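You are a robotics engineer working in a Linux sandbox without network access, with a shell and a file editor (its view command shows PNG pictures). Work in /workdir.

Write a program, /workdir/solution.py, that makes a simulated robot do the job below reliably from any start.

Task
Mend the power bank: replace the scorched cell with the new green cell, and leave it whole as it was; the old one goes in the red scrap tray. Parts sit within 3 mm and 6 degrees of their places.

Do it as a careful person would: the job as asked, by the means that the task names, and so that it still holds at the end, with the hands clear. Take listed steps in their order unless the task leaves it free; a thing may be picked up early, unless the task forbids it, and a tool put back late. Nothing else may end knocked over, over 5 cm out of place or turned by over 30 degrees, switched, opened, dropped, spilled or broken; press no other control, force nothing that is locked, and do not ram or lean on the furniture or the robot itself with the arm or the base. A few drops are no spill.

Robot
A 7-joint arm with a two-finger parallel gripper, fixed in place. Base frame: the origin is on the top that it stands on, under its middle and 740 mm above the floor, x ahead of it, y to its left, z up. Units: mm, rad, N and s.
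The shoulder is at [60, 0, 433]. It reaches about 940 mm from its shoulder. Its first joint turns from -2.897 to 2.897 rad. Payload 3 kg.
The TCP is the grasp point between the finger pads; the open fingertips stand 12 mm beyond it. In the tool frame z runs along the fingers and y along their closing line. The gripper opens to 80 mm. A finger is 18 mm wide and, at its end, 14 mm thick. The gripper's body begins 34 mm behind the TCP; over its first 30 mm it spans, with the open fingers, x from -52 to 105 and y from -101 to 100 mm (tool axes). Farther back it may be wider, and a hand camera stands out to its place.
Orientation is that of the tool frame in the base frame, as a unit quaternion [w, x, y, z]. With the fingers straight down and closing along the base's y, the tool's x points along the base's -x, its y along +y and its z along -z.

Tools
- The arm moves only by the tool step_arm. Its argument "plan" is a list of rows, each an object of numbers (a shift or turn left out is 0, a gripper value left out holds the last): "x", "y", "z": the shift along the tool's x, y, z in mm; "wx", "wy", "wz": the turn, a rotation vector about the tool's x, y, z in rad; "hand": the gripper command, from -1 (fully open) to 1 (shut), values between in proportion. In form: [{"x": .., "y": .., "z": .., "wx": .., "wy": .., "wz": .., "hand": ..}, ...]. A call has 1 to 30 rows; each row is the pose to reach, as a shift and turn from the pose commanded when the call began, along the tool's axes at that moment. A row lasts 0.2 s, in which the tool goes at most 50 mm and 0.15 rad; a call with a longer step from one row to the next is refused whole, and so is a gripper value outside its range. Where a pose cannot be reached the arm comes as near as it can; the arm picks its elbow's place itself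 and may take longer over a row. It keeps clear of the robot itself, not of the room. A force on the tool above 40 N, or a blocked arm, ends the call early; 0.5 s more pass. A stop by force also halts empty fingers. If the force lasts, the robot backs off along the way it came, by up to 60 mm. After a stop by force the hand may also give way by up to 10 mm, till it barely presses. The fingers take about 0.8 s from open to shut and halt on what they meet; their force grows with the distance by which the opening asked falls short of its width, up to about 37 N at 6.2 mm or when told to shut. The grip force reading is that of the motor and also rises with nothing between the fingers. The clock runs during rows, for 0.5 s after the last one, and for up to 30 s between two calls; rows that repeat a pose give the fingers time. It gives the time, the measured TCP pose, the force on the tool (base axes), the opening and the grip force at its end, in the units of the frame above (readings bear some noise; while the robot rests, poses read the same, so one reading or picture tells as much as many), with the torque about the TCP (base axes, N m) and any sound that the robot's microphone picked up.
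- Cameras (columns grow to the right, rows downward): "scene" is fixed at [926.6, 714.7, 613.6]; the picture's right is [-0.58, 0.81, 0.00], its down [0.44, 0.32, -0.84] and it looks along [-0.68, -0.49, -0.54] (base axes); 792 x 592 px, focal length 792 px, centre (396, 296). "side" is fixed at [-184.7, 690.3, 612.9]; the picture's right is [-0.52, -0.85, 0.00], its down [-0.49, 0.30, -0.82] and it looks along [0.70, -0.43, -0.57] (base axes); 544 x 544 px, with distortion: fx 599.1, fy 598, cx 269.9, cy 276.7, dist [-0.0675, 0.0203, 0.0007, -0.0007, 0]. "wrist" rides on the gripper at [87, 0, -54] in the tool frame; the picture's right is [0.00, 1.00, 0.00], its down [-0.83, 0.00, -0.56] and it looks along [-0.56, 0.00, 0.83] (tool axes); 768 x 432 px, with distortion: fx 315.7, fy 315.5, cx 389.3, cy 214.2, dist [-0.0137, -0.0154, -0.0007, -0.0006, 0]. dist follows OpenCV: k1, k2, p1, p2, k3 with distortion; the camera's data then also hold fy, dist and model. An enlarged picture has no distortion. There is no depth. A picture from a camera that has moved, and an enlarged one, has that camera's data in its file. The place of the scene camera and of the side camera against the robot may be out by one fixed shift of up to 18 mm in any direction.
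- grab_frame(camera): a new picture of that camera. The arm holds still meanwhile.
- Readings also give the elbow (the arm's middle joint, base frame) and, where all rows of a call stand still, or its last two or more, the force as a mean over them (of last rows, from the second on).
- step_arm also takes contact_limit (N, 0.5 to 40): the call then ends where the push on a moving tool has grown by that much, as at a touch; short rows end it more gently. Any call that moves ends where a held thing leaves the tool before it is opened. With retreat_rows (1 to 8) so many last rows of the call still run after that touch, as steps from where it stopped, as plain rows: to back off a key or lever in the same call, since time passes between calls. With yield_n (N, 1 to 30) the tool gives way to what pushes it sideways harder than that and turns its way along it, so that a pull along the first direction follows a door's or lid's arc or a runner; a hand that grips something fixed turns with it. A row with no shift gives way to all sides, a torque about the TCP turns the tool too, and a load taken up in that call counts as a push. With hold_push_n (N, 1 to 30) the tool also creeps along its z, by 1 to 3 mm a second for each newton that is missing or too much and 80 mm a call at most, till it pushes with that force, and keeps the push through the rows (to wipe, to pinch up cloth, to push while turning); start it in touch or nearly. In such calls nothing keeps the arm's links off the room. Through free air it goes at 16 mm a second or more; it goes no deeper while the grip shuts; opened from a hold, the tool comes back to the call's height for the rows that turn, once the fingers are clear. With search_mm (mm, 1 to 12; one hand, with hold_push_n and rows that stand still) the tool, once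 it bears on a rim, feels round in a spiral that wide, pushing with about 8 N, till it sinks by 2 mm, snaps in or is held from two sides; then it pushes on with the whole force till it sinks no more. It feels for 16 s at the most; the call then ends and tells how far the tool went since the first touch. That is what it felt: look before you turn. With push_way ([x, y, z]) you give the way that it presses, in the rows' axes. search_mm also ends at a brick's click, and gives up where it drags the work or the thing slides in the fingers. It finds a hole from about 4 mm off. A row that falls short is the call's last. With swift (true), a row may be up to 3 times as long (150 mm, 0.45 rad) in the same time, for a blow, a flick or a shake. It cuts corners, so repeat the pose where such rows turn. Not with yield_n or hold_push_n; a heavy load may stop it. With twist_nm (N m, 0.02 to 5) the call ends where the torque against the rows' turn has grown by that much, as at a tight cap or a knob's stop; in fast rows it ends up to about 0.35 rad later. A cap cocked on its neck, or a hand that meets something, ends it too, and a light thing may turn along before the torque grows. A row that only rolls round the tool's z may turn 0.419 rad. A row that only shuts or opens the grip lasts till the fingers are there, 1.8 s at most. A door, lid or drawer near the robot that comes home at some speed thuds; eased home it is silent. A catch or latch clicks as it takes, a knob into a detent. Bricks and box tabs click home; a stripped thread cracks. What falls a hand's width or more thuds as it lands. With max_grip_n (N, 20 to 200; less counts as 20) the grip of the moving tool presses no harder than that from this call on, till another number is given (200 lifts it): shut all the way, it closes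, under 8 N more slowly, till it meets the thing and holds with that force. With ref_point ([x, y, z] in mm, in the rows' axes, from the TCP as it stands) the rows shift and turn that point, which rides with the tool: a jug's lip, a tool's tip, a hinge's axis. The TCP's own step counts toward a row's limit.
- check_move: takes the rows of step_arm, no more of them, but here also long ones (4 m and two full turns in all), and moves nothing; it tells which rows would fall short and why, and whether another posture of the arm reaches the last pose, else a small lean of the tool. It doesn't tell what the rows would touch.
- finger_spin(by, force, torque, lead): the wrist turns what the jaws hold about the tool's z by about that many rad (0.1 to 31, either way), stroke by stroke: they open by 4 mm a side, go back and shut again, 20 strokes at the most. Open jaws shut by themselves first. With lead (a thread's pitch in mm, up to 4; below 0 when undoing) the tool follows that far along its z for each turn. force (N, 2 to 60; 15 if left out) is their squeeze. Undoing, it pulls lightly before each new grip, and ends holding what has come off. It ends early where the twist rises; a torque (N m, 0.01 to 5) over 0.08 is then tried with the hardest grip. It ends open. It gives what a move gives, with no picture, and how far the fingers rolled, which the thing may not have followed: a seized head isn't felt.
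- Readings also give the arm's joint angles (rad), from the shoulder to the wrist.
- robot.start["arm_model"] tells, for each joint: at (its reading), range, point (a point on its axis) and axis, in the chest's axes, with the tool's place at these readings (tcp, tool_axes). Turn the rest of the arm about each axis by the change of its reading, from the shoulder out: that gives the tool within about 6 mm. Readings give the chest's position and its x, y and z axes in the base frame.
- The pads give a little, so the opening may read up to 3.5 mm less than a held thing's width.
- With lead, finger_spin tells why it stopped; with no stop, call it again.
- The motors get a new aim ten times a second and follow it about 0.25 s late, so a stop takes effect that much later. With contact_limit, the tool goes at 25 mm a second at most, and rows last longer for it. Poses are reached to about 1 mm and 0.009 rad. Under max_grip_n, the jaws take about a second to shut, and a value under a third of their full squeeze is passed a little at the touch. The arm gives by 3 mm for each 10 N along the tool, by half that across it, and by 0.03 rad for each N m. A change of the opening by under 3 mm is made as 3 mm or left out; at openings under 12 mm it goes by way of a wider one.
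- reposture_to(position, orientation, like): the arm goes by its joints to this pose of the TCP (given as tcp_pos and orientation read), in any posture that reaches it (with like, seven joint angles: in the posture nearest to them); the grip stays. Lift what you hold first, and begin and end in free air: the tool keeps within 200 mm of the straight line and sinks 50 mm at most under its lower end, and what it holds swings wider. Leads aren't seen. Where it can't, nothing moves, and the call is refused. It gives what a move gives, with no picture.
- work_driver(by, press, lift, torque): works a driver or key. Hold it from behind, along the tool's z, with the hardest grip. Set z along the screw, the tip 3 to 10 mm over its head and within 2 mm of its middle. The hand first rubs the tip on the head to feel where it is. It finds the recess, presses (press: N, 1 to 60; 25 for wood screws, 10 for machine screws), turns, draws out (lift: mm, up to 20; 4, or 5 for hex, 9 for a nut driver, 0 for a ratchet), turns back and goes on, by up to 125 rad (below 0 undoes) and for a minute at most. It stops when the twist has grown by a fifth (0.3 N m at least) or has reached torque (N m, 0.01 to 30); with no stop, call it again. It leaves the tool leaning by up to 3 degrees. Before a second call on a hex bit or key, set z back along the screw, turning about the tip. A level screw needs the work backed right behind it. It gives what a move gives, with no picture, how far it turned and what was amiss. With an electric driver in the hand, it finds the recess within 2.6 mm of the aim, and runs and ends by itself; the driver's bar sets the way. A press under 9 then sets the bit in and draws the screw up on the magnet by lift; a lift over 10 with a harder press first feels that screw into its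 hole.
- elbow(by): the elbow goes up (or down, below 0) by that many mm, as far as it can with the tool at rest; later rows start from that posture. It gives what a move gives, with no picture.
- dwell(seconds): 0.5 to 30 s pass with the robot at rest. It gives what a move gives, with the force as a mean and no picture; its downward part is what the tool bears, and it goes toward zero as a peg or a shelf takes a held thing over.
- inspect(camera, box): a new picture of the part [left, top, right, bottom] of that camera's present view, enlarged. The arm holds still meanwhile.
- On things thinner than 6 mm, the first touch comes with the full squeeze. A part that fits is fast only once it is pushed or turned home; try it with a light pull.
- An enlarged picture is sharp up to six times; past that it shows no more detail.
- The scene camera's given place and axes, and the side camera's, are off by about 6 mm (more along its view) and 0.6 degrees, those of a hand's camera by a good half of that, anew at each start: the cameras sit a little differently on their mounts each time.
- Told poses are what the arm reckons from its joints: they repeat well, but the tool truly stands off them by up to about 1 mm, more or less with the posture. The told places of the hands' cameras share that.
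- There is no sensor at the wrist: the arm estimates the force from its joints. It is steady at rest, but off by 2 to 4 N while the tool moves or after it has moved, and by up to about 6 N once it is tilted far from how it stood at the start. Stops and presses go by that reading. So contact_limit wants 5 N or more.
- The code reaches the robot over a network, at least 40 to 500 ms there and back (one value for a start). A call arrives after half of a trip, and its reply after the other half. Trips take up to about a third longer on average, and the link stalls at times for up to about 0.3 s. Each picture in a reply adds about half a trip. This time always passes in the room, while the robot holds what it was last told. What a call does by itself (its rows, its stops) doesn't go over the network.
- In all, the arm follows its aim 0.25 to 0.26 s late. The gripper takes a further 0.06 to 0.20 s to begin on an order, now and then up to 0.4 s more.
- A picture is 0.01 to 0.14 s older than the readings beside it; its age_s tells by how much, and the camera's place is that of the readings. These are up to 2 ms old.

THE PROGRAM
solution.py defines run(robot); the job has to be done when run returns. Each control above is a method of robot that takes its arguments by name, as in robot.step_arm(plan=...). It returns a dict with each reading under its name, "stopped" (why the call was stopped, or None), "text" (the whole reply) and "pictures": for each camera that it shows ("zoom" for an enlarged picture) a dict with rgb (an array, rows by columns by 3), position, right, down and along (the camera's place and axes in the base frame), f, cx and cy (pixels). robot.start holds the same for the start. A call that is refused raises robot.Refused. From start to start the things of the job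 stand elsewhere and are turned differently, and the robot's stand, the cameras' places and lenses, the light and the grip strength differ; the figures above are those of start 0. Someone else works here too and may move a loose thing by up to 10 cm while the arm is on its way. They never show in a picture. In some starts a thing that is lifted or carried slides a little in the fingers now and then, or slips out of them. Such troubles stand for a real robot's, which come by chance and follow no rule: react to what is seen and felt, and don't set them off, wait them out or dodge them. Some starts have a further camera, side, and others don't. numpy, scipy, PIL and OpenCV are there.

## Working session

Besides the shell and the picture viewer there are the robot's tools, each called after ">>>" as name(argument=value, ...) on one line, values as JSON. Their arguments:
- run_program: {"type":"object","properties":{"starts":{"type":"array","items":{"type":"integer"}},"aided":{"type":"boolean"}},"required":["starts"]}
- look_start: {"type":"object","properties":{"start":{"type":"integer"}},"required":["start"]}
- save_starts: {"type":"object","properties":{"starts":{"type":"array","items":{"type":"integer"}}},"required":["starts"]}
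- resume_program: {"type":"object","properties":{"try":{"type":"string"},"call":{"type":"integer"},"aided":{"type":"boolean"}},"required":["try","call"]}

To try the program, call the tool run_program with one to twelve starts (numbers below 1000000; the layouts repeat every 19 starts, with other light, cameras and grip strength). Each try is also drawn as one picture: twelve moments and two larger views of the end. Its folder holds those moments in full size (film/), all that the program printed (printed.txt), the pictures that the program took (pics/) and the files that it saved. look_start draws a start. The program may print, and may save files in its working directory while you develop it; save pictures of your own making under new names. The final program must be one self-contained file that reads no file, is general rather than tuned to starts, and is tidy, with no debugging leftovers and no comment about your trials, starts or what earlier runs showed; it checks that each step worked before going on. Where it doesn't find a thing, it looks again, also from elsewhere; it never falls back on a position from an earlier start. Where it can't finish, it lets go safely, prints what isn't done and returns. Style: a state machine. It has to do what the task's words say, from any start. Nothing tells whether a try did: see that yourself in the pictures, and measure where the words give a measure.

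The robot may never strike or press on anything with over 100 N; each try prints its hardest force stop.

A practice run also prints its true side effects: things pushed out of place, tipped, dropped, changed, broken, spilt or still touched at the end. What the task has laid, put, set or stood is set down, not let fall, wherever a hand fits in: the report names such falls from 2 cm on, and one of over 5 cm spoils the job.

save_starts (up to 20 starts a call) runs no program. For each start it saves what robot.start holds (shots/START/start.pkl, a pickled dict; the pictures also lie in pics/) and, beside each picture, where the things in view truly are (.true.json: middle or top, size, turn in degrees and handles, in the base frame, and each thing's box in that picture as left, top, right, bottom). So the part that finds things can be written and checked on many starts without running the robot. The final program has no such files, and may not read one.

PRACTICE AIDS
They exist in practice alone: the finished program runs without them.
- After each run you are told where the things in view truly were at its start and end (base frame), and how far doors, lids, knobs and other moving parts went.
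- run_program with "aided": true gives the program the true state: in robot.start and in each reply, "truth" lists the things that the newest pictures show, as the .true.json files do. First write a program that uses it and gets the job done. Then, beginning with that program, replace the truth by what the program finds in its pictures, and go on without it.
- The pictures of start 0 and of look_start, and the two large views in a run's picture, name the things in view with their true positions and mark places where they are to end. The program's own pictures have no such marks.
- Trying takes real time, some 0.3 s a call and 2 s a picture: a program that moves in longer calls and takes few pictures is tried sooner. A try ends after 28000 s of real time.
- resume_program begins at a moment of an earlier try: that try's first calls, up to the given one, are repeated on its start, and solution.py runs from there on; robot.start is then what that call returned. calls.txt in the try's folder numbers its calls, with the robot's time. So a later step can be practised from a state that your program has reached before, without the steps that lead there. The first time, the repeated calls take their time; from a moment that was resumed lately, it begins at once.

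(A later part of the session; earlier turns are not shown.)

```bash
cd /workdir && sed -n 330,600p src/f_job.py; cat devtail.py; cat rep.py; cat ed.py; cat sf.py
```

```text
    # The states, in their order.

    def survey(self):
        """Find the closed bank and which way it points."""
        arm = self.arm
        arm.jaws(WIDE_OPEN)
        for rough in self.sightings():
            self.view(rough.p, 250, polar(rough)[1], 0.45)
            picture = arm.look().balance()
            for guess in spot_closed_bank(picture)[:1]:
                picture = arm.look(self.surroundings(self.lid, guess, 20))
                fit = fit_shape([picture], LID, guess, [10, 10, 5, 0, 0, 0.2], 12)
                lid = face_lid(picture, fit.pose)
                if fit.support > 0.5 and lid:
                    self.board = self.bank = lid @ LID_HOME.inverse
                    self.lid.pose = lid
                    return "calibrate"
        raise Setback("no power bank is in sight")

    def sightings(self):
        """Rough places of the lid: from the fixed cameras, then from a sweep of the hand's."""
        for name in ("scene", "side"):
            if name in self.robot.start["pictures"]:
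                data = self.robot.grab_frame(camera=name)["pictures"][name]
                yield from spot_closed_bank(Picture(data, Eye()).balance())[:1]
        for bearing in np.radians([30, -30, 80, -80]):
            target = np.r_[SHOULDER + 450 * np.array([np.cos(bearing), np.sin(bearing)]), 0]
            self.view(target, 480, bearing, 0.45)
            yield from spot_closed_bank(self.arm.look().balance())[:1]

    def calibrate(self):
        """Fit the hand camera's error and the bank's pose to views from all round."""
        pictures, bearing = [], polar(self.bank)[1]
        for twist, pitch, sidestep, distance in CALIBRATION_VIEWS:
            yaw = bearing + np.pi / 4 + twist
            target = (self.bank @ LID_HOME).p + turn(z=yaw) @ [0, sidestep, 0]
            self.view(target, distance, yaw, pitch)
            pictures.append(self.arm.look(self.bank @ box_points((-85, -50, MAT), (85, 50, 50), 200)))
        fit = Fit(self.bank, 0)
        for shape, reach in [(CLOSED_BANK[2:3], 22), (CLOSED_BANK, 6), (CLOSED_BANK, 2)]:
            fit = fit_shape(pictures, shape, fit.pose,
                            [8, 8, 6, 0, 0, 0.05, 5, 5, 5, 0.01, 0.01, 0.01], reach)
        if fit.support < 0.6:
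            self.arm.eye.error = Pose()
            self.find_bank()
            raise Setback("the views of the bank don't agree")
        self.board = self.bank = fit.pose
        self.lid.pose = self.bank @ LID_HOME
        return "take_stock"

    def take_stock(self):
        """Make sure of the new cell and the tray before the bank is opened."""
        for picture in self.overviews():
            for part in (self.new, self.tray):
                if part.pose is None:
                    fits = self.candidates(picture, part, self.board, (380, 240), 2.0)
                    if fits and fits[0].support > 0.5:
                        part.pose = fits[0].pose
            if self.new.pose is not None and self.tray.pose is not None:
                return "remove_lid"
        for part in (self.new, self.tray):
            self.find(part)
        return "remove_lid"

    def remove_lid(self):
        self.remove(self.lid, LID_GRIPS, LID_CLEAR)
        return "read_bay"

    def read_bay(self):
        """The scorched cell is the one that is not green."""
        self.view(self.bank @ [5, 0, 45], 170)
        bank = self.sight_bank()
        picture = self.arm.look(bank @ VISE[0].points)
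        wrapper = box_points((-18, -6, 7), (0, 6, 7), 1.5)
        green = [picture.sample(picture.colour("green"), picture.project(bank @ seat @ wrapper)).mean()
                 for seat in SEATS]
        if abs(green[0] - green[1]) < 0.15:
            raise Setback("the cells look alike")
        self.old.home = self.new.home = SEATS[int(np.argmin(green))]
        for part in (self.old, self.strap):
            part.pose, part.view = self.bank @ part.home, picture
        return "remove_strap"

    def remove_strap(self):
        self.remove(self.strap, STRAP_GRIPS, STRAP_CLEAR)
        return "scrap_old_cell"

    def remove(self, part, grips, height):
        """Pull a part off the bank and park it, noting just where it sat."""
        arm = self.arm
        if not arm.load:
            if part.view is None:
                self.find(part)
            if self.is_home(part):
                part.grip = self.approach(part, self.handy(grips[:2]))
                self.confirm(part)
                self.grasp(part, part.grip)
                self.measure_hold()
                arm.offset[1] = arm.hold.p[1]
                seated = arm.pose @ arm.hold
                self.lift(height)
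                part.home = self.sight_bank().inverse @ seated
            else:
                self.find_bank()
                self.find(part)
                if self.is_home(part):
                    raise Setback("the vise has been moved")
                if not self.over_bank(part):
                    return
                self.take(part, grips)
        self.park()
        self.confirm(part)

    def scrap_old_cell(self):
        arm, old = self.arm, self.old
        self.find(self.tray)
        if not arm.load:
            if old.view is None:
                if self.tray_is_filled():
                    return "final_check" if self.is_home(self.lid) else "insert_new_cell"
                self.find(old)
            if self.is_home(old):
                self.draw_old_cell()
            else:
                self.take(old, CELL_GRIPS + SHIFTING_GRIPS)
        middle = self.tray.pose @ [0, 0, TRAY_FLOOR + CELL_RADIUS]
        poses = sorted((flat(*middle, self.tray.pose.yaw + yaw) for yaw in (0, np.pi)),
                       key=lambda pose: abs(polar(pose @ arm.hold.inverse)[2] - polar(arm.aim)[2]))
        pose = next((pose for pose in poses if self.carry(pose, 34)), None)
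        if pose is None:
            raise Setback("the scrap tray is out of reach")
        self.confirm(self.tray)
        if span(self.tray.pose.p, middle) > 6:
            raise Setback("the scrap tray has been moved")
        self.set_down(pose, old.width + 9)
        return "scrap_old_cell"

    def tray_is_filled(self):
        """Whether the picture just taken of the tray shows a cell on its floor."""
        tray, picture = self.tray.pose, self.tray.view
        height = tray.p[2] + TRAY_FLOOR + CELL_RADIUS
        plan = Plan(picture, flat(*tray.p, tray.yaw), (54, 32), height, 1.0)
        inside = (np.abs(tray.inverse @ plan.points)[..., :2] < [46, 24]).all(2)
        for _, guess in plan.spot(SCRAP, inside):
            fit = fit_shape([picture], SCRAP, guess @ Pose([-5, 0, 0]), [8, 8, 4, 0, 0.1, 0.2], 8)
            if fit.support > 0.5 and abs(fit.pose.p[2] - height) < 10:
                self.old.pose = fit.pose
                return True
        return False

    def draw_old_cell(self):
        """Take the scorched cell out of its seat, after feeling how deep it lies."""
        arm, old = self.arm, self.old
        old.pose = self.bank @ old.home
        grip = self.approach(old, self.handy(bay_grips(old.home)))
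        self.new.grip = max(CELL_GRIPS[:2], key=lambda other: other.pose.R[0, 0] * grip.pose.R[0, 0])
        old.pose = self.sight_bank() @ old.home
        touch = self.grasp_pose(old, grip) @ Pose([0, 0, -BAY_DEPTH - CELL_RADIUS])
        arm.jaws(0)
        arm.follow(touch @ Pose([0, 0, -6]))
        if arm.feel(touch.R[:, 2] * 12, 5, 1.0):
            arm.offset[2] -= np.clip((touch.inverse @ arm.pose).p[2], -3, 3)
        arm.follow(touch @ Pose([0, 0, -7]))
        self.grasp(old, grip)
        self.lift(22)

    def insert_new_cell(self):
        arm, new = self.arm, self.new
        if not arm.load:
            self.find(new)
            if self.is_home(new, 8):
                if self.cells_match():
                    return "fit_strap"
                self.take(new, bay_grips(new.home))
            else:
                self.take(new, CELL_GRIPS + SHIFTING_GRIPS)
        seat = new.home @ lean(new.home)
        if self.fits_bay() and self.carry(self.bank @ seat, 26) and self.fits_bay():
            tool = self.sight_bank() @ seat @ arm.hold.inverse
            too_deep = max(FINGERTIP + arm.offset[2] - arm.hold.p[2] - BAY_DEPTH, 0)
            arm.follow(tool + UP * 16)
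            arm.feel(-UP * (16 - too_deep), 5)
            self.let_go(BAY_OPENING)
        else:
            self.park()
        return "insert_new_cell"

    def cells_match(self):
        """Whether the new cell lies as the sound one does, seen from aslant."""
        new = self.new
        self.view(new.pose.p, 130, pitch=0.0)
        picture = self.arm.look(self.bank @ box_points((-25, -32, 35), (55, 32, 55), 100))
        ends = np.array([[-30, 0, 0], [30, 0, 0]])
        errors = {}
        for seat in SEATS:
            fit = fit_shape([picture], new.shape, self.bank @ seat, [3, 3, 3, 0, 0.1, 0.1], 5)
            errors[seat] = fit.pose @ ends - (self.bank @ seat) @ ends
            if fit.support < 0.5:
                return False
        return np.linalg.norm(np.subtract(*errors.values()), axis=1).max() < 2.5

    def fits_bay(self):
        """Whether the cell is so held that the fingers pass the clips and the post."""
        hold = self.arm.hold
        return abs(hold.R[0, 0]) > 0.992 and abs(hold.inverse.p[0] - BAY_GRIP_X) < 7

    def fit_strap(self):
        self.refit(self.strap, STRAP_GRIPS, STRAP_CLEAR, 11)
        return "fit_lid"

    def fit_lid(self):
        self.refit(self.lid, LID_GRIPS, LID_CLEAR, 22)
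        return "final_check"

    def refit(self, part, grips, height, free):
        """Put a part back and press it till it snaps. Till `free` over its place it meets nothing."""
        arm = self.arm
        if not arm.load:
            self.find(part)
            if not self.is_home(part):
                self.take(part, grips)
        if arm.load:
            if not self.carry(self.bank @ part.home, height):
                self.park()
                raise Setback("the bank is out of reach with this grip")
            bank = self.sight_bank()
            for nudge in NUDGES:
                tool = bank @ Pose([*nudge, 0]) @ part.home @ arm.hold.inverse
                arm.follow(tool + UP * free)
                arm.feel(-UP * (free + 4), 7)
                if arm.pose.p[2] < tool.p[2] + 3:
                    break
                arm.follow(arm.pose.at_height(tool.p[2] + free))
            else:
                raise Setback(f"the {part.name} catches on the way down")
            arm.feel(-UP * 15, 24, 1.0)
            self.let_go(part.width + 12)
            self.confirm(part)
        if not arm.snapped:
            self.press_home(part)
        self.find(part)
        if not self.is_home(part, 2.5):
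            raise Setback(f"the {part.name} is not in its place")

    def final_check(self):
        self.find(self.tray)
        if not self.tray_is_filled():
            self.old.view = None
            return "scrap_old_cell"
        self.find(self.lid)
        return "done" if self.is_home(self.lid) else "fit_lid"


def run(robot):
    Job(robot).run()


# ---- dev instrumentation (not part of the final program)
import functools, pickle, traceback, time as _time
np.set_printoptions(suppress=True, precision=2, linewidth=200)
_log = open("log.txt", "w"); _n = [0]; _job = [None]
def L(*a):
    print(f"[{_n[0]}]", *a, file=_log, flush=True)
def _six(p):
    j = _job[0]
    if j is not None and j.board is not None: p = j.board.inverse @ p
    return np.r_[p.p, np.degrees(Rotation.from_matrix(p.R).as_euler("xyz"))].round(2).tolist()
class _Robot:
    def __init__(s, r): s.r = r; s.start = r.start; s.Refused = r.Refused
    def __getattr__(s, name):
        f = getattr(s.r, name)
        def call(**k):
            _n[0] += 1
            r = f(**k)
            if name == "step_arm":
                extra = [x[:150] for x in r["text"].split("\n") if not x.startswith(("time_s", "tcp_pos", "orientation", "contact_force", "torque", "grip_w", "grasp_f", "joint a", "elbow", "chest", "joints allow", "mean f", "stops so"))]
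                L("   step", len(k["plan"]), {a: b for a, b in k.items() if a != "plan"} or "", "t", r["time_s"], r["tcp_pos"], "F", r["contact_force"], "T", r["torque"], "w", r["grip_width"], extra or "")
            elif name == "check_move" and "short" in r["text"]: L("   check", r["text"][:150])
            tr = {t["name"]: (t.get("centre"), t["yaw"], t.get("tilt")) for t in r.get("truth") or [] if t["name"] not in ("blue job board", "power bank leaflet", "red scrap tray")}
            if name == "inspect":
                new = {a: b for a, b in tr.items() if _seen.get(a) != b}; _seen.update(tr)
                if new: L("   TRUTH", new)
            return r
        return call
_fit = fit_shape
def fit_shape(pictures, shape, guess, freedom, reach=6.0):
    f = _fit(pictures, shape, guess, freedom, reach)
    L("  fit", shape[0].colour, [getattr(p, "n", 0) for p in pictures], _six(f.pose), "sup %.2f" % f.support)
    _fits.append(([getattr(p, "n", 0) for p in pictures], [(s.points, s.colour, s.faint) for s in shape], f.pose.six, guess.six, f.support, pictures[0].eye.error.six, pictures[0].eye.gain))
    return f
_seen = {}; _fits = []; _screens = {}
_look = Arm.look
def _look2(self, points=None):
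    p = _look(self, points); p.n = _n[0]
    _screens[p.n] = [(s.points, q.six) for s, q in p.screens]
    return p
Arm.look = _look2
def _trace(cls, name):
    f = getattr(cls, name)
    @functools.wraps(f)
    def g(self, *a, **k):
        L(name.upper() if name in Job.STEPS else " " + name, *[x.name for x in a if isinstance(x, Part)])
        try: r = f(self, *a, **k)
        except Setback as e:
            if name in Job.STEPS: L("SETBACK", e)
            raise
        if name == "measure_hold": L("  hold", self.arm.hold.p.round(2), np.degrees(Rotation.from_matrix((self.arm.hold @ HAND_DOWN).R).as_euler("xyz")))
        if name == "calibrate": L("  cal", self.arm.eye.error.six * [1, 1, 1, 1e3, 1e3, 1e3], self.bank.p, np.degrees(self.bank.yaw), self.arm.eye.gain)
        if name == "draw_old_cell": L("  offset", self.arm.offset, "side", self.old.home.p[1])
        if name == "remove": L("  home", a[0].home.six.round(3))
        if name in ("tray_is_filled", "cells_match"): L("  " + name + " ->", r)
        if name == "approach": L("  grip", r.pose.six.round(2), r[1:])
        return r
    setattr(cls, name, g)
for _k in list(Job.STEPS) + ["measure_hold", "draw_old_cell", "approach", "grasp", "take", "park", "find", "confirm", "sight_bank", "remove", "tray_is_filled", "cells_match", "set_down", "back_off", "find_bank", "press_home", "nudge"]:
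    if hasattr(Job, _k): _trace(Job, _k)
def run(robot):
    j = _job[0] = Job(_Robot(robot))
    try: j.run()
    except Exception: L(traceback.format_exc()); print(traceback.format_exc()[-600:])
    pickle.dump((_fits, _screens), open("fits.pkl", "wb"))
import sys,glob,re
for d in sorted(glob.glob(f'/workdir/runs/{sys.argv[1]}*/'),key=lambda d:(d.split('/')[-2][:3],int(re.findall(r'start(\d+)',d)[0]))):
    try: L=open(d+'log.txt').read().splitlines()
    except: continue
    state=ctx='';nud={};sup={};sets=[];press=[];cm=[];takes=[];last=[]
    for l in L:
        t=l.split('] ',1)[-1]
        if re.fullmatch('[A-Z_]+',t): state=t
        elif t.startswith('SETBACK'): sets.append(l[:80])
        elif re.match(r' [a-z]',t):
            ctx=t.split()[0]
            if ctx=='press_home': press.append(t.split()[1])
            if ctx=='take': takes.append(t.split()[1])
        elif t.startswith('  fit'):
            c=t.split('[')[0][6:].strip(); s=float(t.split()[-1]); last.append(eval(re.findall(r'\[[^\]]*\]',t)[1]))
            if ctx in('confirm','measure_hold','sight_bank','cells_match'): sup[c]=min(sup.get(c,1),s)
        elif 'cells_match ->' in t:
            a,b=last[-2:]; cm.append((t.split()[-1],[round(x-y,1) for x,y in zip(a,[b[0],b[1]+31.1]+b[2:])][:3],round(a[4]-b[4],1)))
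        elif "'contact_limit': 7" in t and state in('FIT_LID','FIT_STRAP') and ctx=='sight_bank': nud[state[4:]]=nud.get(state[4:],0)+1
    print(d.split('/')[-2],'chk',sum('check would' in l for l in L),'nudge',nud,'press',press,'takes',takes,sup,cm)
    for s in sets[:4]: print('      ',s)
    if any('Traceback' in l for l in L): print('   CRASH')
def sub(f,a,b):
    f='/workdir/'+f; s=open(f).read(); assert s.count(a)==1,(f,a,s.count(a)); open(f,'w').write(s.replace(a,b))
def between(f,a,b,new):
    f='/workdir/'+f; s=open(f).read(); i=s.index(a); j=s.index(b,i) if b else len(s); open(f,'w').write(s[:i]+new+s[j:])
A,B,V,D,E,J,T='src/a_core.py','src/b_shapes.py','src/c_vision.py','src/d_arm.py','src/e_bench.py','src/f_job.py','devtail.py'
exec(open('/workdir/dev.py').read())
ns=[int(a) for a in sys.argv[2:]]
showfits(sys.argv[1],ns,2 if len(ns)<=4 else 3,1 if len(ns)<=4 else .66)
```

```bash
cd /workdir && python3 rep.py 020; for s in 12 13; do echo == $s; awk '/FIT_LID/{f=1} f' runs/020_start$s/log.txt | cut -c1-200 | grep -v "check would" | head -90; done
```

```text
020_start3 chk 0 nudge {} press [] takes ['new'] {'white': 0.72, 'not blue': 0.89, 'orange': 0.86, 'brown': 0.47, 'red': 0.99, 'green': 0.94} []
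       [132] SETBACK there is no place for the new cell
       [133] SETBACK there is no place for the new cell
       [133] SETBACK there is no place for the new cell
       [133] SETBACK there is no place for the new cell
020_start4 chk 2 nudge {'STRAP': 1, 'LID': 1} press [] takes ['new', 'new', 'strap', 'lid'] {'white': 0.71, 'not blue': 0.9, 'orange': 0.89, 'brown': 0.5, 'red': 0.99, 'green': 0.83} [('True', [-0.8, 0.4, 0.5], 0.2)]
020_start5 chk 4 nudge {'STRAP': 1, 'LID': 1} press [] takes ['new', 'strap', 'lid'] {'white': 0.73, 'not blue': 0.99, 'orange': 0.89, 'brown': 0.52, 'red': 1, 'green': 0.77} [('True', [0.4, -1.0, 0.3], 0.2)]
020_start6 chk 4 nudge {'STRAP': 1, 'LID': 1} press [] takes ['new', 'new', 'strap', 'lid'] {'white': 0.74, 'not blue': 0.87, 'orange': 0.87, 'brown': 0.51, 'red': 0.98, 'green': 0.28} [('True', [-0.2, -0.7, 0.5], 0.2)]
020_start7 chk 124 nudge {} press [] takes ['new'] {'white': 0.79, 'not blue': 0.98, 'orange': 0.91, 'brown': 0.33, 'red': 0.99, 'green': 0.78} []
       [148] SETBACK there is no place for the new cell
       [159] SETBACK there is no place for the new cell
       [170] SETBACK there is no place for the new cell
       [181] SETBACK there is no place for the new cell
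020_start8 chk 8 nudge {} press [] takes ['new', 'strap', 'strap', 'strap', 'strap', 'strap', 'strap', 'strap', 'strap', 'strap', 'strap'] {'white': 0.75, 'not blue': 0.86, 'orange': 0.0, 'brown': 0.5, 'red': 0.99, 'green': 0.78} [('True', [0.3, -0.6, 0.4], 0.3)]
       [161] SETBACK the strap is not where it was expected
       [173] SETBACK there is no way to grip the strap
       [177] SETBACK there is no way to grip the strap
       [181] SETBACK there is no way to grip the strap
020_start9 chk 4 nudge {} press [] takes ['new', 'new', 'strap', 'strap', 'strap', 'strap', 'strap', 'strap', 'strap', 'strap', 'strap', 'strap'] {'white': 0.72, 'not blue': 0.85, 'orange': 0.92, 'brown': 0.76, 'red': 0.99, 'green': 0.83} [('True', [-0.6, -0.7, 0.4], 0.3)]
       [183] SETBACK there is no way to grip the strap
       [187] SETBACK there is no way to grip the strap
       [191] SETBACK there is no way to grip the strap
       [195] SETBACK there is no way to grip the strap
020_start10 chk 4 nudge {'STRAP': 1, 'LID': 1} press [] takes ['new', 'strap', 'lid'] {'white': 0.72, 'not blue': 0.95, 'orange': 0.92, 'brown': 0.53, 'red': 0.97, 'green': 0.78} [('True', [-0.4, -0.5, 0.2], 0.1)]
020_start11 chk 4 nudge {'STRAP': 1, 'LID': 1} press [] takes ['new', 'strap', 'lid'] {'white': 0.74, 'not blue': 0.83, 'orange': 0.89, 'brown': 0.54, 'red': 0.99, 'green': 0.76} [('True', [-0.6, -0.7, 0.6], 0.3)]
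020_start12 chk 60 nudge {'STRAP': 1, 'LID': 4} press [] takes ['new', 'new', 'strap', 'lid'] {'white': 0.73, 'not blue': 0.67, 'orange': 0.92, 'brown': 0.57, 'red': 0.99, 'green': 0.8} [('True', [0.1, -0.6, 0.2], 0.2)]
020_start13 chk 2 nudge {'STRAP': 1, 'LID': 6} press [] takes ['new', 'new', 'strap', 'lid'] {'white': 0.77, 'not blue': 0.78, 'orange': 0.88, 'brown': 0.51, 'red': 0.99, 'green': 0.76} [('True', [0.3, -0.2, 0.3], 0.3)]
020_start14 chk 0 nudge {'STRAP': 1, 'LID': 1} press [] takes ['new', 'strap', 'lid'] {'white': 0.91, 'not blue': 0.9, 'orange': 0.92, 'brown': 0.67, 'red': 1, 'green': 0.71} [('True', [0.2, -0.4, 0.2], -0.2)]
== 12
[261] FIT_LID
[261]  find lid
[263]    step 5  t 253.3 [627.4, 304.9, 131.1] F [-1.5, 0.6, -0.6] T [-0.26, -0.13, 0.01] w 60.1 
[264]   fit white [264] [169.96, 24.95, 34.31, -0.1, 0.31, -0.08] sup 1.00
[264]  take lid
[264]  approach lid
[266]    step 5  t 255.4 [593.2, 305.6, 69.4] F [0.5, 0.4, 0.0] T [-0.36, 0.0, 0.24] w 60.1 
[266]   grip [  0.     0.   -10.     0.     3.14   0.  ] (58.6, 74)
[266]  confirm lid
[267]   fit white [267] [170.89, 25.44, 33.1, 0.0, 0.0, -0.12] sup 0.98
[267]  grasp lid
[268]    step 1  t 257.2 [593.7, 305.3, 69.3] F [0.4, 0.9, -0.1] T [-0.38, -0.06, 0.24] w 74.2 
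[269]    step 2  t 258.3 [594.4, 305.6, 48.4] F [0.1, 0.6, -0.1] T [-0.13, 0.08, 0.05] w 74.2 
[270]    step 9 {'contact_limit': 7} t 260.8 [594.8, 305.4, 22.4] F [0.8, 0.7, 0.9] T [-0.18, -0.03, 0.1] w 74.2 
[271]    step 2  t 261.9 [594.7, 305.4, 22.3] F [0.9, 0.9, 0.0] T [-0.22, -0.06, 0.04] w 74.2 
[272]    step 1  t 262.8 [594.7, 305.3, 23.5] F [1.1, 0.6, -0.1] T [-0.18, 0.0, 0.04] w 74.2 
[273]    step 1  t 264.5 [594.5, 305.4, 23.4] F [1.4, 0.0, 0.0] T [-0.21, -0.09, -0.06] w 58.7 
[274]    step 2  t 265.6 [594.5, 305.5, 23.4] F [1.3, 0.0, 0.1] T [-0.18, -0.07, -0.06] w 58.7 
[275]    step 8  t 267.9 [594.4, 305.6, 35.7] F [1.4, -0.5, -1.1] T [-0.17, 0.12, 0.13] w 58.7 
[276]    step 2  t 269.0 [594.4, 305.6, 60.1] F [1.1, 0.1, 0.6] T [-0.15, 0.13, -0.06] w 58.7 
[276]  measure_hold
[277]    TRUTH {'power bank lid': ([594.0, 305.0, 57.0], 180.0, 0)}
[277]   fit white [277] [170.39, 25.47, 70.97, -0.19, 0.19, -0.09] sup 0.73
[277]   hold [  0.27   1.94 -10.49] [-0.16  0.42  0.18]
[279]    step 11  t 272.4 [424.3, 279.5, 85.1] F [1.3, 0.5, -1.3] T [-0.1, 0.2, 0.09] w 58.7 
[279]  measure_hold
[280]    TRUTH {'power bank lid': ([424.0, 279.0, 82.0], 180.0, 0)}
[280]   fit white [280] [0.14, -0.16, 95.72, -0.25, 0.25, -0.19] sup 0.92
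[280]   hold [  0.35   2.   -10.24] [-0.09  0.48  0.28]
[280]  sight_bank
[281]    TRUTH {'power bank lid': ([425.0, 279.0, 82.0], 180.0, 0)}
[281]   fit not blue [281] [0.5, 0.17, 0.0, 0.0, 0.0, -0.92] sup 0.92
[282]    step 2  t 274.1 [425.0, 279.7, 73.8] F [0.1, 0.3, 0.2] T [-0.38, 0.12, 0.18] w 58.7 
[283]    step 18 {'contact_limit': 7} t 276.7 [425.7, 279.9, 63.6] F [1.1, 1.0, 0.8] T [-0.23, 0.11, 0.13] w 58.7 ["stopped in row 10: the force on the tool changed by as much as was asked; the comman
[284]    step 2  t 277.8 [424.8, 279.8, 74.5] F [0.4, 0.8, -0.2] T [-0.19, 0.03, -0.09] w 58.7 
[285]    step 2  t 278.9 [424.3, 280.6, 74.1] F [0.6, 0.0, -1.0] T [-0.05, 0.11, -0.14] w 58.7 
[286]    step 18 {'contact_limit': 7} t 281.9 [425.2, 280.7, 62.5] F [-0.6, 0.4, 0.2] T [-0.18, -0.08, 0.1] w 58.7 ["stopped in row 12: the force on the tool changed by as much as was asked; the comma
[287]    step 2  t 282.9 [424.7, 280.0, 74.6] F [0.9, 1.5, -1.6] T [-0.31, 0.21, -0.03] w 58.7 
[288]    step 2  t 284.0 [424.8, 278.4, 74.2] F [0.7, 1.7, -1.5] T [-0.34, 0.21, 0.04] w 58.7 
[289]    step 18 {'contact_limit': 7} t 286.6 [425.0, 279.4, 63.4] F [1.0, 1.3, -0.3] T [-0.25, 0.11, 0.13] w 58.7 ["stopped in row 10: the force on the tool changed by as much as was asked; the comma
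[290]    step 2  t 287.7 [424.6, 278.8, 74.2] F [1.2, 1.0, -1.2] T [-0.15, 0.09, 0.09] w 58.7 
[291]    step 2  t 288.8 [425.2, 281.0, 73.9] F [0.5, 0.5, 0.9] T [0.01, 0.07, 0.13] w 58.7 
[292]    step 18 {'contact_limit': 7} t 293.1 [424.9, 280.8, 53.7] F [0.4, 0.3, 1.1] T [-0.3, -0.22, 0.32] w 58.7 ["stopped in row 18: the force on the tool changed by as much as was asked; the comman
[293]    step 15 {'contact_limit': 24} t 295.9 [425.0, 280.8, 52.4] F [0.2, 0.0, 1.5] T [-0.3, -0.17, 0.29] w 58.7 ['heard: snap', "stopped in row 11: the force on the tool changed by as much as was a
[294]    step 1  t 296.7 [425.0, 280.8, 52.4] F [0.3, 0.6, 0.7] T [-0.33, -0.2, 0.32] w 58.7 
[295]    step 1  t 297.8 [425.0, 280.7, 52.3] F [0.3, 0.5, 0.4] T [-0.26, -0.15, 0.18] w 73.6 
[296]    step 3  t 299.1 [424.3, 281.1, 97.6] F [0.1, 0.5, -0.4] T [-0.24, 0.1, 0.09] w 73.6 
[296]  confirm lid
[297]    TRUTH {'power bank lid': ([425.0, 280.0, 49.0], 180.0, 0)}
[297]   fit white [297] [0.54, 0.54, 63.2, 0.0, 0.0, -0.56] sup 1.00
[297]  find lid
[299]    step 5  t 301.2 [457.5, 280.6, 161.6] F [0.6, 0.2, -0.1] T [-0.02, 0.07, -0.01] w 73.6 
[300]   fit white [300] [0.21, 0.33, 63.24, -0.24, 0.65, -0.5] sup 0.93
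[300] FINAL_CHECK
[300]  find scrap tray
[302]    step 7  t 304.0 [272.1, 365.9, 104.0] F [-0.2, 0.0, 0.8] T [-0.16, -0.07, 0.0] w 73.6 
[303]   fit red [303] [-184.55, 85.72, 5.74, 0.01, -0.02, -0.03] sup 1.00
[303]  tray_is_filled
[303]   fit not red [303] [-184.6, 81.64, 17.34, 0.0, 1.21, -0.02] sup 0.72
[303]   tray_is_filled -> True
[303]  find lid
[305]    step 7  t 306.6 [456.7, 280.6, 161.3] F [-0.6, 0.2, 0.4] T [-0.09, -0.17, -0.09] w 73.6 
[306]   fit white [306] [0.09, 0.17, 63.16, -0.16, 0.4, -0.47] sup 0.94
[307]    step 3  t 308.2 [456.9, 280.6, 219.8] F [-0.3, 0.2, -1.1] T [-0.13, 0.02, 0.01] w 73.6 
== 13
[205] FIT_LID
[205]  find lid
[207]    step 5  t 252.8 [678.0, 304.5, 131.7] F [0.4, 0.5, -2.0] T [-0.05, 0.09, 0.14] w 60.1 
[208]   fit white [208] [169.62, 24.84, 33.93, -0.38, 0.09, 0.02] sup 1.00
[208]  take lid
[208]  approach lid
[210]    step 5  t 254.8 [646.3, 304.3, 70.7] F [-0.8, -1.4, 1.3] T [0.13, -0.06, 0.06] w 60.1 
[210]   grip [  0.     0.   -10.     0.     3.14   0.  ] (58.6, 74)
[210]  confirm lid
[211]   fit white [211] [169.91, 25.16, 33.1, 0.0, 0.0, 0.24] sup 0.79
[211]  grasp lid
[212]    step 1  t 256.1 [646.3, 304.3, 70.5] F [-0.9, -1.6, 1.3] T [0.14, -0.08, 0.06] w 74.1 
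[213]    step 2  t 257.2 [646.7, 304.0, 49.7] F [0.2, -0.6, 0.5] T [0.07, 0.04, 0.13] w 74.1 
[214]    step 9 {'contact_limit': 7} t 259.6 [646.6, 303.7, 24.7] F [-0.4, 0.2, 0.7] T [-0.11, -0.03, 0.22] w 74.1 
[215]    step 2  t 260.7 [646.0, 304.4, 24.5] F [0.3, 1.7, -0.4] T [-0.15, 0.07, 0.23] w 74.1 
[216]    step 1  t 262.4 [646.0, 304.3, 24.4] F [0.5, 1.7, -0.4] T [-0.15, 0.08, 0.2] w 58.5 
[217]    step 2  t 263.5 [646.0, 304.3, 24.4] F [0.4, 1.6, -0.3] T [-0.14, 0.07, 0.21] w 58.5 
[218]    step 8  t 265.7 [645.7, 304.5, 36.6] F [-0.3, 0.7, -2.3] T [-0.01, -0.17, 0.08] w 58.5 
[219]    step 2  t 266.8 [646.0, 304.6, 61.5] F [0.2, -0.7, -1.8] T [0.16, 0.04, 0.14] w 58.5 
[219]  measure_hold
[220]    TRUTH {'power bank lid': ([645.0, 305.0, 57.0], -180.0, 0)}
[220]   fit white [220] [169.67, 25.31, 71.47, -0.14, -0.17, 0.03] sup 0.79
[220]   hold [ 0.18 -1.08 -9.32] [ 0.37 -0.17  0.16]
[222]    step 12  t 270.3 [475.9, 279.4, 86.5] F [1.0, 0.7, 0.1] T [-0.05, 0.12, 0.09] w 58.5 
[222]  measure_hold
[223]    TRUTH {'power bank lid': ([475.0, 280.0, 82.0], -180.0, 0)}
[223]   fit white [223] [-0.53, 0.31, 96.4, -0.19, -0.15, -0.04] sup 0.95
[223]   hold [ 0.32 -0.68 -9.25] [ 0.3  -0.15  0.23]
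[223]  sight_bank
[224]   fit not blue [224] [-0.34, 0.43, 0.0, 0.0, 0.0, 0.09] sup 0.81
[225]    step 2  t 271.9 [475.6, 279.1, 76.0] F [0.4, 1.1, -0.3] T [-0.11, -0.06, 0.06] w 58.5 
[226]    step 18 {'contact_limit': 7} t 274.8 [476.3, 279.0, 64.6] F [-1.9, 1.6, -0.6] T [-0.05, -0.1, 0.14] w 58.5 ["stopped in row 11: the force on the tool changed by as much as was asked; the comm
[227]    step 2  t 275.9 [475.8, 279.3, 75.2] F [-0.5, -0.5, -1.4] T [0.21, -0.09, 0.04] w 58.5 
[228]    step 2  t 276.9 [475.0, 280.0, 74.8] F [-1.1, -0.9, -3.2] T [0.2, -0.12, 0.03] w 58.5 
[229]    step 18 {'contact_limit': 7} t 279.5 [475.6, 280.0, 64.2] F [0.1, 0.0, -0.5] T [0.0, -0.03, 0.15] w 58.5 ["stopped in row 10: the force on the tool changed by as much as was asked; the comman
[230]    step 2  t 280.5 [475.5, 280.8, 75.2] F [0.2, 0.6, -0.1] T [-0.06, 0.14, -0.01] w 58.5 
[231]    step 2  t 281.6 [475.2, 278.8, 76.0] F [0.4, -0.1, -2.1] T [-0.01, 0.16, -0.02] w 58.5 
[232]    step 18 {'contact_limit': 7} t 284.2 [475.9, 279.1, 64.4] F [0.4, -0.9, 0.4] T [-0.01, 0.19, 0.06] w 58.5 ["stopped in row 10: the force on the tool changed by as much as was asked; the comma
[233]    step 2  t 285.2 [475.3, 278.9, 75.1] F [1.4, -0.5, 0.4] T [0.11, 0.14, -0.02] w 58.5 
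[234]    step 2  t 286.3 [475.0, 280.2, 75.0] F [0.1, -0.4, -0.2] T [0.2, 0.06, -0.05] w 58.5 
[235]    step 18 {'contact_limit': 7} t 289.0 [475.2, 280.7, 64.3] F [0.8, -1.0, 0.3] T [0.16, 0.07, 0.09] w 58.5 ["stopped in row 10: the force on the tool changed by as much as was asked; the comman
[236]    step 2  t 290.0 [475.0, 280.8, 75.2] F [-0.1, -0.1, -0.6] T [0.15, -0.17, -0.01] w 58.5 
[237]    step 2  t 291.1 [475.7, 277.5, 75.7] F [-2.0, -0.9, -1.0] T [0.15, -0.33, 0.04] w 58.5 
[238]    step 18 {'contact_limit': 7} t 293.7 [475.6, 278.1, 64.4] F [-1.5, -1.0, -0.6] T [0.28, -0.25, 0.1] w 58.5 ["stopped in row 10: the force on the tool changed by as much as was asked; the comm
[239]    step 2  t 294.7 [475.7, 277.9, 75.2] F [-0.5, -0.5, -3.0] T [0.08, -0.12, -0.02] w 58.5 
[240]    step 2  t 295.8 [476.7, 279.7, 75.6] F [1.4, 0.5, -3.0] T [-0.03, 0.08, 0.01] w 58.5 
[241]    step 18 {'contact_limit': 7} t 299.7 [476.6, 279.8, 54.9] F [0.2, 0.2, 0.3] T [-0.02, 0.13, 0.14] w 58.5 ["stopped in row 16: the force on the tool changed by as much as was asked; the comman
[242]    step 15 {'contact_limit': 24} t 302.1 [476.4, 280.0, 53.5] F [3.3, -2.9, -0.6] T [0.54, 0.61, -0.15] w 58.5 ['heard: snap', "stopped in row 9: the force on the tool changed by as much as was 
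[243]    step 1  t 302.9 [476.4, 280.0, 53.5] F [2.5, -3.2, 0.5] T [0.52, 0.5, -0.21] w 58.5 
[244]    step 1  t 304.4 [476.5, 280.0, 53.5] F [0.6, -2.0, 0.5] T [0.29, 0.08, 0.15] w 73.3 
[245]    step 3  t 305.6 [476.3, 279.9, 99.0] F [-1.6, 1.4, -1.4] T [-0.03, -0.21, 0.13] w 73.3 
[245]  confirm lid
[246]    TRUTH {'power bank lid': ([475.0, 280.0, 49.0], -180.0, 0)}
[246]   fit white [246] [-0.15, 0.33, 63.45, 0.0, 0.0, -0.04] sup 1.00
[246]  find lid
[248]    step 5  t 307.7 [508.3, 280.7, 162.4] F [-1.8, 1.8, -1.0] T [-0.12, -0.04, 0.14] w 73.3 
[249]   fit white [249] [0.16, 0.29, 62.92, -0.24, 0.12, -0.0] sup 0.98
[249] FINAL_CHECK
[249]  find scrap tray
[251]    step 7  t 310.1 [323.6, 364.8, 104.3] F [-0.6, 1.1, -1.6] T [-0.03, 0.09, 0.12] w 73.3 
[252]    TRUTH {'scorched cell': ([291.0, 364.0, 19.0], -180.0, 37)}
[252]   fit red [252] [-184.93, 84.85, 5.58, -0.1, -0.48, 0.02] sup 1.00
[252]  tray_is_filled
[252]   fit not red [252] [-184.77, 83.56, 17.72, -0.0, 0.92, -0.01] sup 0.89
[252]   tray_is_filled -> True
[252]  find lid
[254]    step 7  t 312.6 [508.7, 279.5, 161.8] F [-0.9, 2.6, -2.2] T [-0.19, 0.13, 0.24] w 73.3 
[255]   fit white [255] [0.06, 0.21, 63.33, -0.26, 0.11, -0.02] sup 0.99
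[256]    step 3  t 314.1 [508.6, 280.0, 219.8] F [-2.5, -0.2, -1.8] T [0.07, -0.02, 0.02] w 73.3 
```

```bash
cd /workdir; cat dev.py
```

```text
import pickle,sys,glob,json
from scipy.optimize import least_squares
exec(''.join(open(f).read() for f in sorted(glob.glob('/workdir/src/[a-y]_*.py'))))
np.set_printoptions(suppress=True,precision=3,linewidth=160)
EYE=Eye(); EYE.gain=np.array([.9136,1,1.105]); EYE.error=Pose.of([-1.008,2.18,-2.19,.0001,.0068,-.0058])
def load(f,eye=EYE):
    r=pickle.load(open(f,'rb')); d=dict(list(r['pictures'].values())[0])
    if 'dist' in d:
        K=np.array([[d['f'],0,d['cx']],[0,d['fy'],d['cy']],[0,0,1]]);K2=K.copy();K2[1,1]=d['f']
        d['rgb']=cv2.undistort(d['rgb'],K,np.array(d['dist']),None,K2)
    p=Picture(d,eye); p.ext=r.get('ext'); return p
def draw(p,shape,pose,im=None,sc=1):
    if im is None: im=cv2.resize(np.clip(p.raw,0,255).astype(np.uint8)[:,:,::-1],None,fx=sc,fy=sc,interpolation=cv2.INTER_CUBIC).copy()
    for e in find_edges(p,shape,pose,1.5):
        uv=p.project(pose@e.points); err=((uv-e.pixels)*e.normals).sum(1)/e.scale
        for u,f,er in zip(uv,e.found,err):
            cv2.circle(im,tuple(int(round((x+.5)*sc-.5)) for x in u),1,(0,255,0) if f and abs(er)<.3 else (0,255,255) if f and abs(er)<.6 else (255,0,255),-1)
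    return im
def sheet(ims,cols,out='/workdir/tmp/m.png',sc=1):
    ims=[cv2.resize(i,None,fx=sc,fy=sc,interpolation=cv2.INTER_AREA) for i in ims]
    H=max(i.shape[0] for i in ims);W=max(i.shape[1] for i in ims);rows=-(-len(ims)//cols)
    a=np.zeros((H*rows,W*cols,3),np.uint8)
    for k,i in enumerate(ims): a[k//cols*H:k//cols*H+i.shape[0],k%cols*W:k%cols*W+i.shape[1]]=i if i.ndim==3 else i[...,None]
    cv2.imwrite(out,a)
def shapefit(pics,make,par,pose,freedom,it=4,reach=(3,2,1,1)):
    """fit shape parameters + pose"""
    par=np.array(par,float); p0=par.copy(); free=np.flatnonzero(freedom)
    for w in reach:
        sh=make(par); E=[e for p in pics for e in find_edges(p,sh,pose,w)]
        # attach each edge point to its solid's support function
        def res(v):
            six=np.zeros(6); six[free]=v[:len(free)]; P=pose@Pose.of(six); s=make(v[len(free):]); out=[]
            for e,k in zip(E,K):
                uv=e.picture.project(P@s[k].points)
                out.append((((uv@e.normals.T).max(0)-(e.pixels*e.normals).sum(1))/e.scale)[e.found])
            return np.r_[np.concatenate(out),(v[len(free):]-p0)*.05]
        K=[sh.index(s) for p in pics for s,_,_ in outline(p,sh,pose)]
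        s=least_squares(res,np.r_[np.zeros(len(free)),par],loss='cauchy',f_scale=w/5,diff_step=None,x_scale='jac',max_nfev=15)
        six=np.zeros(6); six[free]=s.x[:len(free)]; pose=pose@Pose.of(six); par=s.x[len(free):]
    return par,pose,np.median(np.abs(s.fun))
def runpic(run,n,err=None,gain=None):
    d=glob.glob(f'/workdir/runs/{run}*/')[0]
    fits,screens=pickle.load(open(d+'fits.pkl','rb'))
    eye=Eye(); eye.error=Pose.of(fits[-1][5]); eye.gain=fits[-1][6]
    f=sorted(glob.glob(d+'pics/*_zoom.png'),key=lambda f:int(f.split('/')[-1].split('_')[0]))[sorted(screens).index(n)-len(screens)]; data=json.load(open(f[:-4]+'.json')); data['rgb']=cv2.imread(f)[:,:,::-1]
    scr=[(Solid(p),Pose.of(q)) for p,q in screens[n]]
    p=Picture(data,eye,scr); p.n=n; p.fits=[f for f in fits if f[0][0]==n]; return p
def showfits(run,ns,cols=3,sc=.66):
    ims=[]
    for n in ns:
        p=runpic(run,n); p.screens=p.screens[:2]
        if p.fits:
            f=max(p.fits,key=lambda f:f[4]); im=draw(p,[Solid(*a) for a in f[1]],Pose.of(f[2]))
        else: im=np.clip(p.raw,0,255).astype(np.uint8)[:,:,::-1].copy()
        cv2.putText(im,str(n),(5,25),0,.9,(0,255,255),2); ims.append(im)
    sheet(ims,cols,sc=sc)
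```

```bash
cd /workdir && cat > tmp/t8.py <<'EOF'
import glob,re,sys,numpy as np
np.set_printoptions(suppress=True,precision=2,linewidth=200)
for d in sorted(glob.glob('/workdir/runs/0[12][0-9]_*/')):
    if d.split('/')[-2][:3]<sys.argv[1]: continue
    try: L=open(d+'log.txt').read().splitlines()
    except: continue
    state=ctx=''; rec={}; nud=0
    for l in L:
        t=l.split('] ',1)[-1]
        if re.fullmatch('[A-Z_]+',t): state=t
        elif re.match(r' [a-z]',t): ctx=t.split()[0]
        elif t.startswith('  fit'):
            v=np.array(eval(re.findall(r'\[[^\]]*\]',t)[1]))[[0,1,5]]
            rec.setdefault((state,ctx),[]).append(v)
        elif "'contact_limit': 7" in t and state=='FIT_LID' and ctx=='sight_bank': nud+=1
    try:
        print(d.split('/')[-2].ljust(12),nud,'lid0',rec['REMOVE_LID','confirm'][0],'sight0',rec['REMOVE_LID','sight_bank'][0],'bay',rec['READ_BAY','sight_bank'][0],'strap',rec['FIT_STRAP','sight_bank'][0],'sight1',rec['FIT_LID','sight_bank'][0],'lid1',rec['FIT_LID','confirm'][-1])
    except KeyError: pass
EOF
python3 tmp/t8.py 017; python3 sf.py 020_start12 280 281
```

```text
019_start0   1 lid0 [-0.06  0.22  0.  ] sight0 [ 0.59 -0.12  0.01] bay [0.06 0.21 0.12] strap [ 0.63 -0.05 -0.1 ] sight1 [ 0.71  0.01 -0.02] lid1 [ 0.16  0.12 -0.05]
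019_start1   1 lid0 [-0.03  0.07 -0.03] sight0 [-0.63  0.24 -0.05] bay [0.13 0.13 0.09] strap [ 0.57  0.04 -0.07] sight1 [-0.38  0.7   0.51] lid1 [-0.51  0.36  0.35]
019_start2   1 lid0 [0.22 0.02 0.01] sight0 [ 1.35  0.2  -0.07] bay [ 0.06  0.03 -0.02] strap [ 0.76  0.18 -0.07] sight1 [ 1.43  0.11 -0.13] lid1 [ 0.61  0.17 -0.12]
020_start10  1 lid0 [-0.39 -0.3   0.01] sight0 [ 0.05 -0.28 -0.02] bay [-0.1  -0.04 -0.06] strap [ 0.63 -0.17  0.02] sight1 [ 0.14  0.02 -0.06] lid1 [-0.27 -0.28 -0.01]
020_start11  1 lid0 [ 0.34 -0.28  0.03] sight0 [ 0.13  0.06 -0.18] bay [-0.32  0.03 -0.09] strap [ 0.74  0.11 -0.09] sight1 [ 0.1   0.32 -0.09] lid1 [ 0.25 -0.25  0.06]
020_start12  4 lid0 [ 0.15  0.17 -0.06] sight0 [ 0.17  0.73 -0.2 ] bay [ 0.05 -0.1   0.02] strap [ 0.9   0.18 -0.08] sight1 [ 0.5   0.17 -0.92] lid1 [ 0.54  0.54 -0.56]
020_start13  6 lid0 [-0.06  0.36 -0.02] sight0 [-0.35  0.21  0.07] bay [-0.2   0.31  0.07] strap [ 0.86  0.13 -0.2 ] sight1 [-0.34  0.43  0.09] lid1 [-0.15  0.33 -0.04]
020_start14  1 lid0 [-0.29 -0.03 -0.07] sight0 [ 0.37 -0.06  0.04] bay [-0.15  0.44  0.03] strap [-0.54  0.02 -0.04] sight1 [ 0.13 -0.21  0.02] lid1 [-0.38 -0.33 -0.16]
020_start4   1 lid0 [ 0.48 -0.46 -0.01] sight0 [ 1.22 -0.31  0.02] bay [ 0.12 -0.21  0.04] strap [ 0.47 -0.53 -0.05] sight1 [ 1.34 -0.27  0.07] lid1 [ 0.66 -0.71  0.  ]
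020_start5   1 lid0 [-0.21  0.06 -0.13] sight0 [-0.2   0.06 -0.05] bay [ 0.12  0.05 -0.06] strap [0.98 0.16 0.03] sight1 [-0.17  0.04 -0.11] lid1 [-0.06 -0.02 -0.09]
020_start6   1 lid0 [-0.03 -0.22  0.01] sight0 [-0.06  0.09  0.07] bay [-0.14 -0.09 -0.08] strap [ 0.99 -0.22 -0.18] sight1 [-0.17  0.15  0.09] lid1 [-0.1  -0.08 -0.05]
```

View /workdir/tmp/m.png

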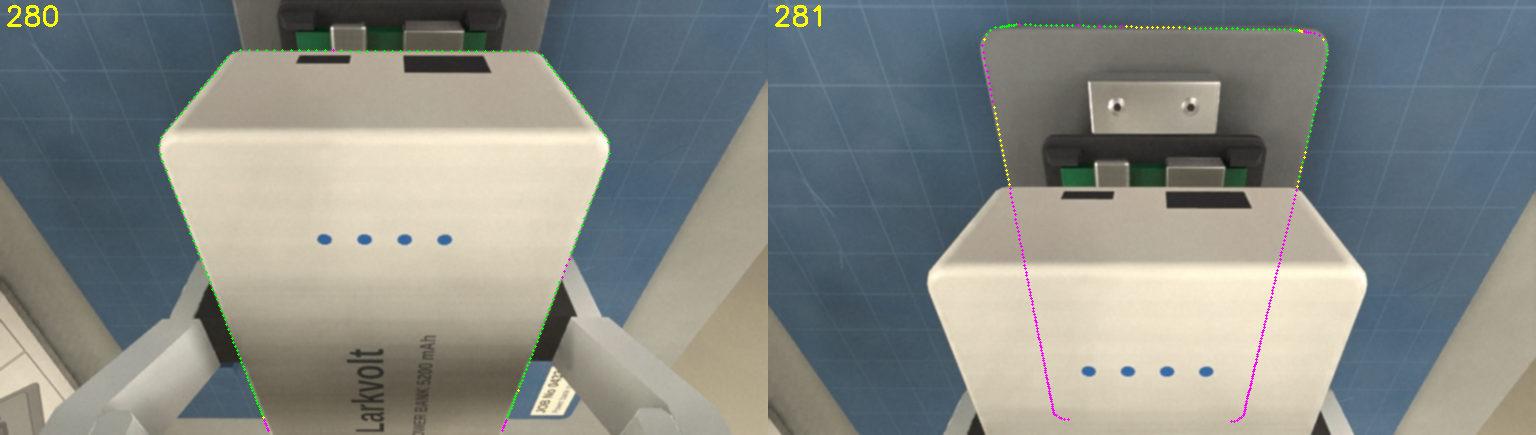

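```bash
cd /workdir && awk '/REMOVE_LID/{f=1} /READ_BAY/{f=0} f' runs/020_start13/log.txt | cut -c1-200 | head -40; grep "  cal" runs/020_start13/log.txt; python3 - <<'EOF'
exec(open('/workdir/dev.py').read())
import re
L=open('/workdir/runs/020_start13/log.txt').read().splitlines()
print([l[:6] for l in L if 'fit white' in l])
EOF
```

```text
[29] REMOVE_LID
[29]  remove lid
[29]  find lid
[31]    step 5  t 34.5 [474.7, 310.6, 160.9] F [-0.8, 1.4, -0.2] T [-0.12, -0.11, -0.01] w 80.0 
[32]   fit white [32] [-0.25, -0.07, 62.93, 0.05, -0.21, 0.02] sup 1.00
[32]  approach lid
[34]    step 16  t 38.8 [475.7, 278.9, 97.3] F [0.4, -0.3, -0.5] T [0.04, 0.11, 0.14] w 80.0 
[34]   grip [  0.     0.   -10.     0.     3.14   0.  ] (58.6, 74)
[34]  confirm lid
[35]   fit white [35] [-0.06, 0.36, 63.0, 0.0, 0.0, -0.02] sup 0.99
[35]  grasp lid
[36]    step 1  t 40.1 [475.7, 279.0, 97.3] F [0.5, -0.3, -0.3] T [0.02, 0.12, 0.15] w 74.1 
[37]    step 2  t 41.1 [475.9, 279.2, 78.2] F [0.8, -1.5, -1.4] T [0.13, 0.04, 0.04] w 74.1 
[38]    step 9 {'contact_limit': 7} t 43.5 [475.7, 279.3, 52.8] F [-0.8, 1.4, 0.3] T [-0.03, -0.23, 0.07] w 74.1 
[39]    step 2  t 44.6 [475.8, 279.2, 52.9] F [-0.6, 1.4, 0.3] T [-0.02, -0.22, 0.06] w 74.1 
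[40]    step 1  t 45.4 [476.5, 278.2, 52.6] F [-0.4, -0.3, -0.8] T [0.13, -0.23, 0.0] w 74.1 
[41]    step 1  t 47.2 [476.0, 279.5, 52.7] F [1.9, 2.6, 0.3] T [0.13, 0.04, -0.06] w 58.5 ['heard: pop']
[42]    step 2  t 48.2 [476.0, 279.6, 52.6] F [0.7, 0.7, 0.4] T [0.13, 0.03, -0.07] w 58.5 
[42]  measure_hold
[43]   fit white [43] [-0.78, 0.09, 63.45, -0.17, -0.19, -0.05] sup 0.99
[43]   hold [  0.62  -1.16 -10.19] [-0.06  0.04  0.01]
[44]    step 8  t 50.8 [476.0, 280.2, 64.6] F [0.2, -0.4, -2.7] T [0.09, -0.1, 0.0] w 58.5 
[45]    step 2  t 51.8 [475.4, 279.3, 85.7] F [-1.9, -0.4, -1.0] T [0.16, -0.19, 0.11] w 58.5 
[45]  measure_hold
[46]    TRUTH {'power bank lid': ([474.0, 279.0, 82.0], -180.0, 0)}
[46]   fit white [46] [-1.29, -0.06, 96.02, -0.05, -0.18, -0.04] sup 0.95
[46]   hold [ 0.53 -1.   -9.67] [-0.17  0.05  0.  ]
[46]  sight_bank
[47]    TRUTH {'power bank lid': ([474.0, 280.0, 82.0], -180.0, 0)}
[47]   fit not blue [47] [-0.35, 0.21, 0.0, 0.0, 0.0, 0.07] sup 0.78
[47]  park
[49]    step 11  t 55.9 [647.1, 304.2, 60.4] F [-0.7, -0.1, 0.9] T [0.02, -0.11, 0.02] w 58.5 
[49]  measure_hold
[50]    TRUTH {'power bank lid': ([646.0, 304.0, 57.0], -180.0, 0)}
[50]   fit white [50] [170.51, 25.22, 70.83, 0.03, -0.18, -0.01] sup 0.77
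[50]   hold [ 0.4  -0.86 -9.78] [-0.26  0.05 -0.03]
[50]  set_down
[51]    step 2  t 57.2 [647.0, 304.4, 60.5] F [-0.7, -0.1, 1.0] T [0.0, -0.11, 0.03] w 58.5 
[52]    step 7 {'contact_limit': 7} t 59.2 [646.5, 304.1, 28.9] F [0.6, -0.7, -1.2] T [0.18, 0.09, 0.1] w 58.5 
[53]    step 10 {'contact_limit': 5} t 61.0 [646.3, 304.1, 23.9] F [-1.0, 0.1, -1.4] T [0.01, -0.06, -0.02] w 58.5 ["stopped in row 6: the force on the tool changed by as much as was asked; the comman
[26]   cal [-0.41 -1.26  0.71 -1.32  0.46 -2.36] [476.12 278.39  -0.65] -0.07681919642281322 [0.9  1.03 1.28]
['[5]   ', '[26]  ', '[32]  ', '[35]  ', '[43]  ', '[46]  ', '[50]  ', '[57]  ', '[208] ', '[211] ', '[220] ', '[223] ', '[246] ', '[249] ', '[255] ']
```

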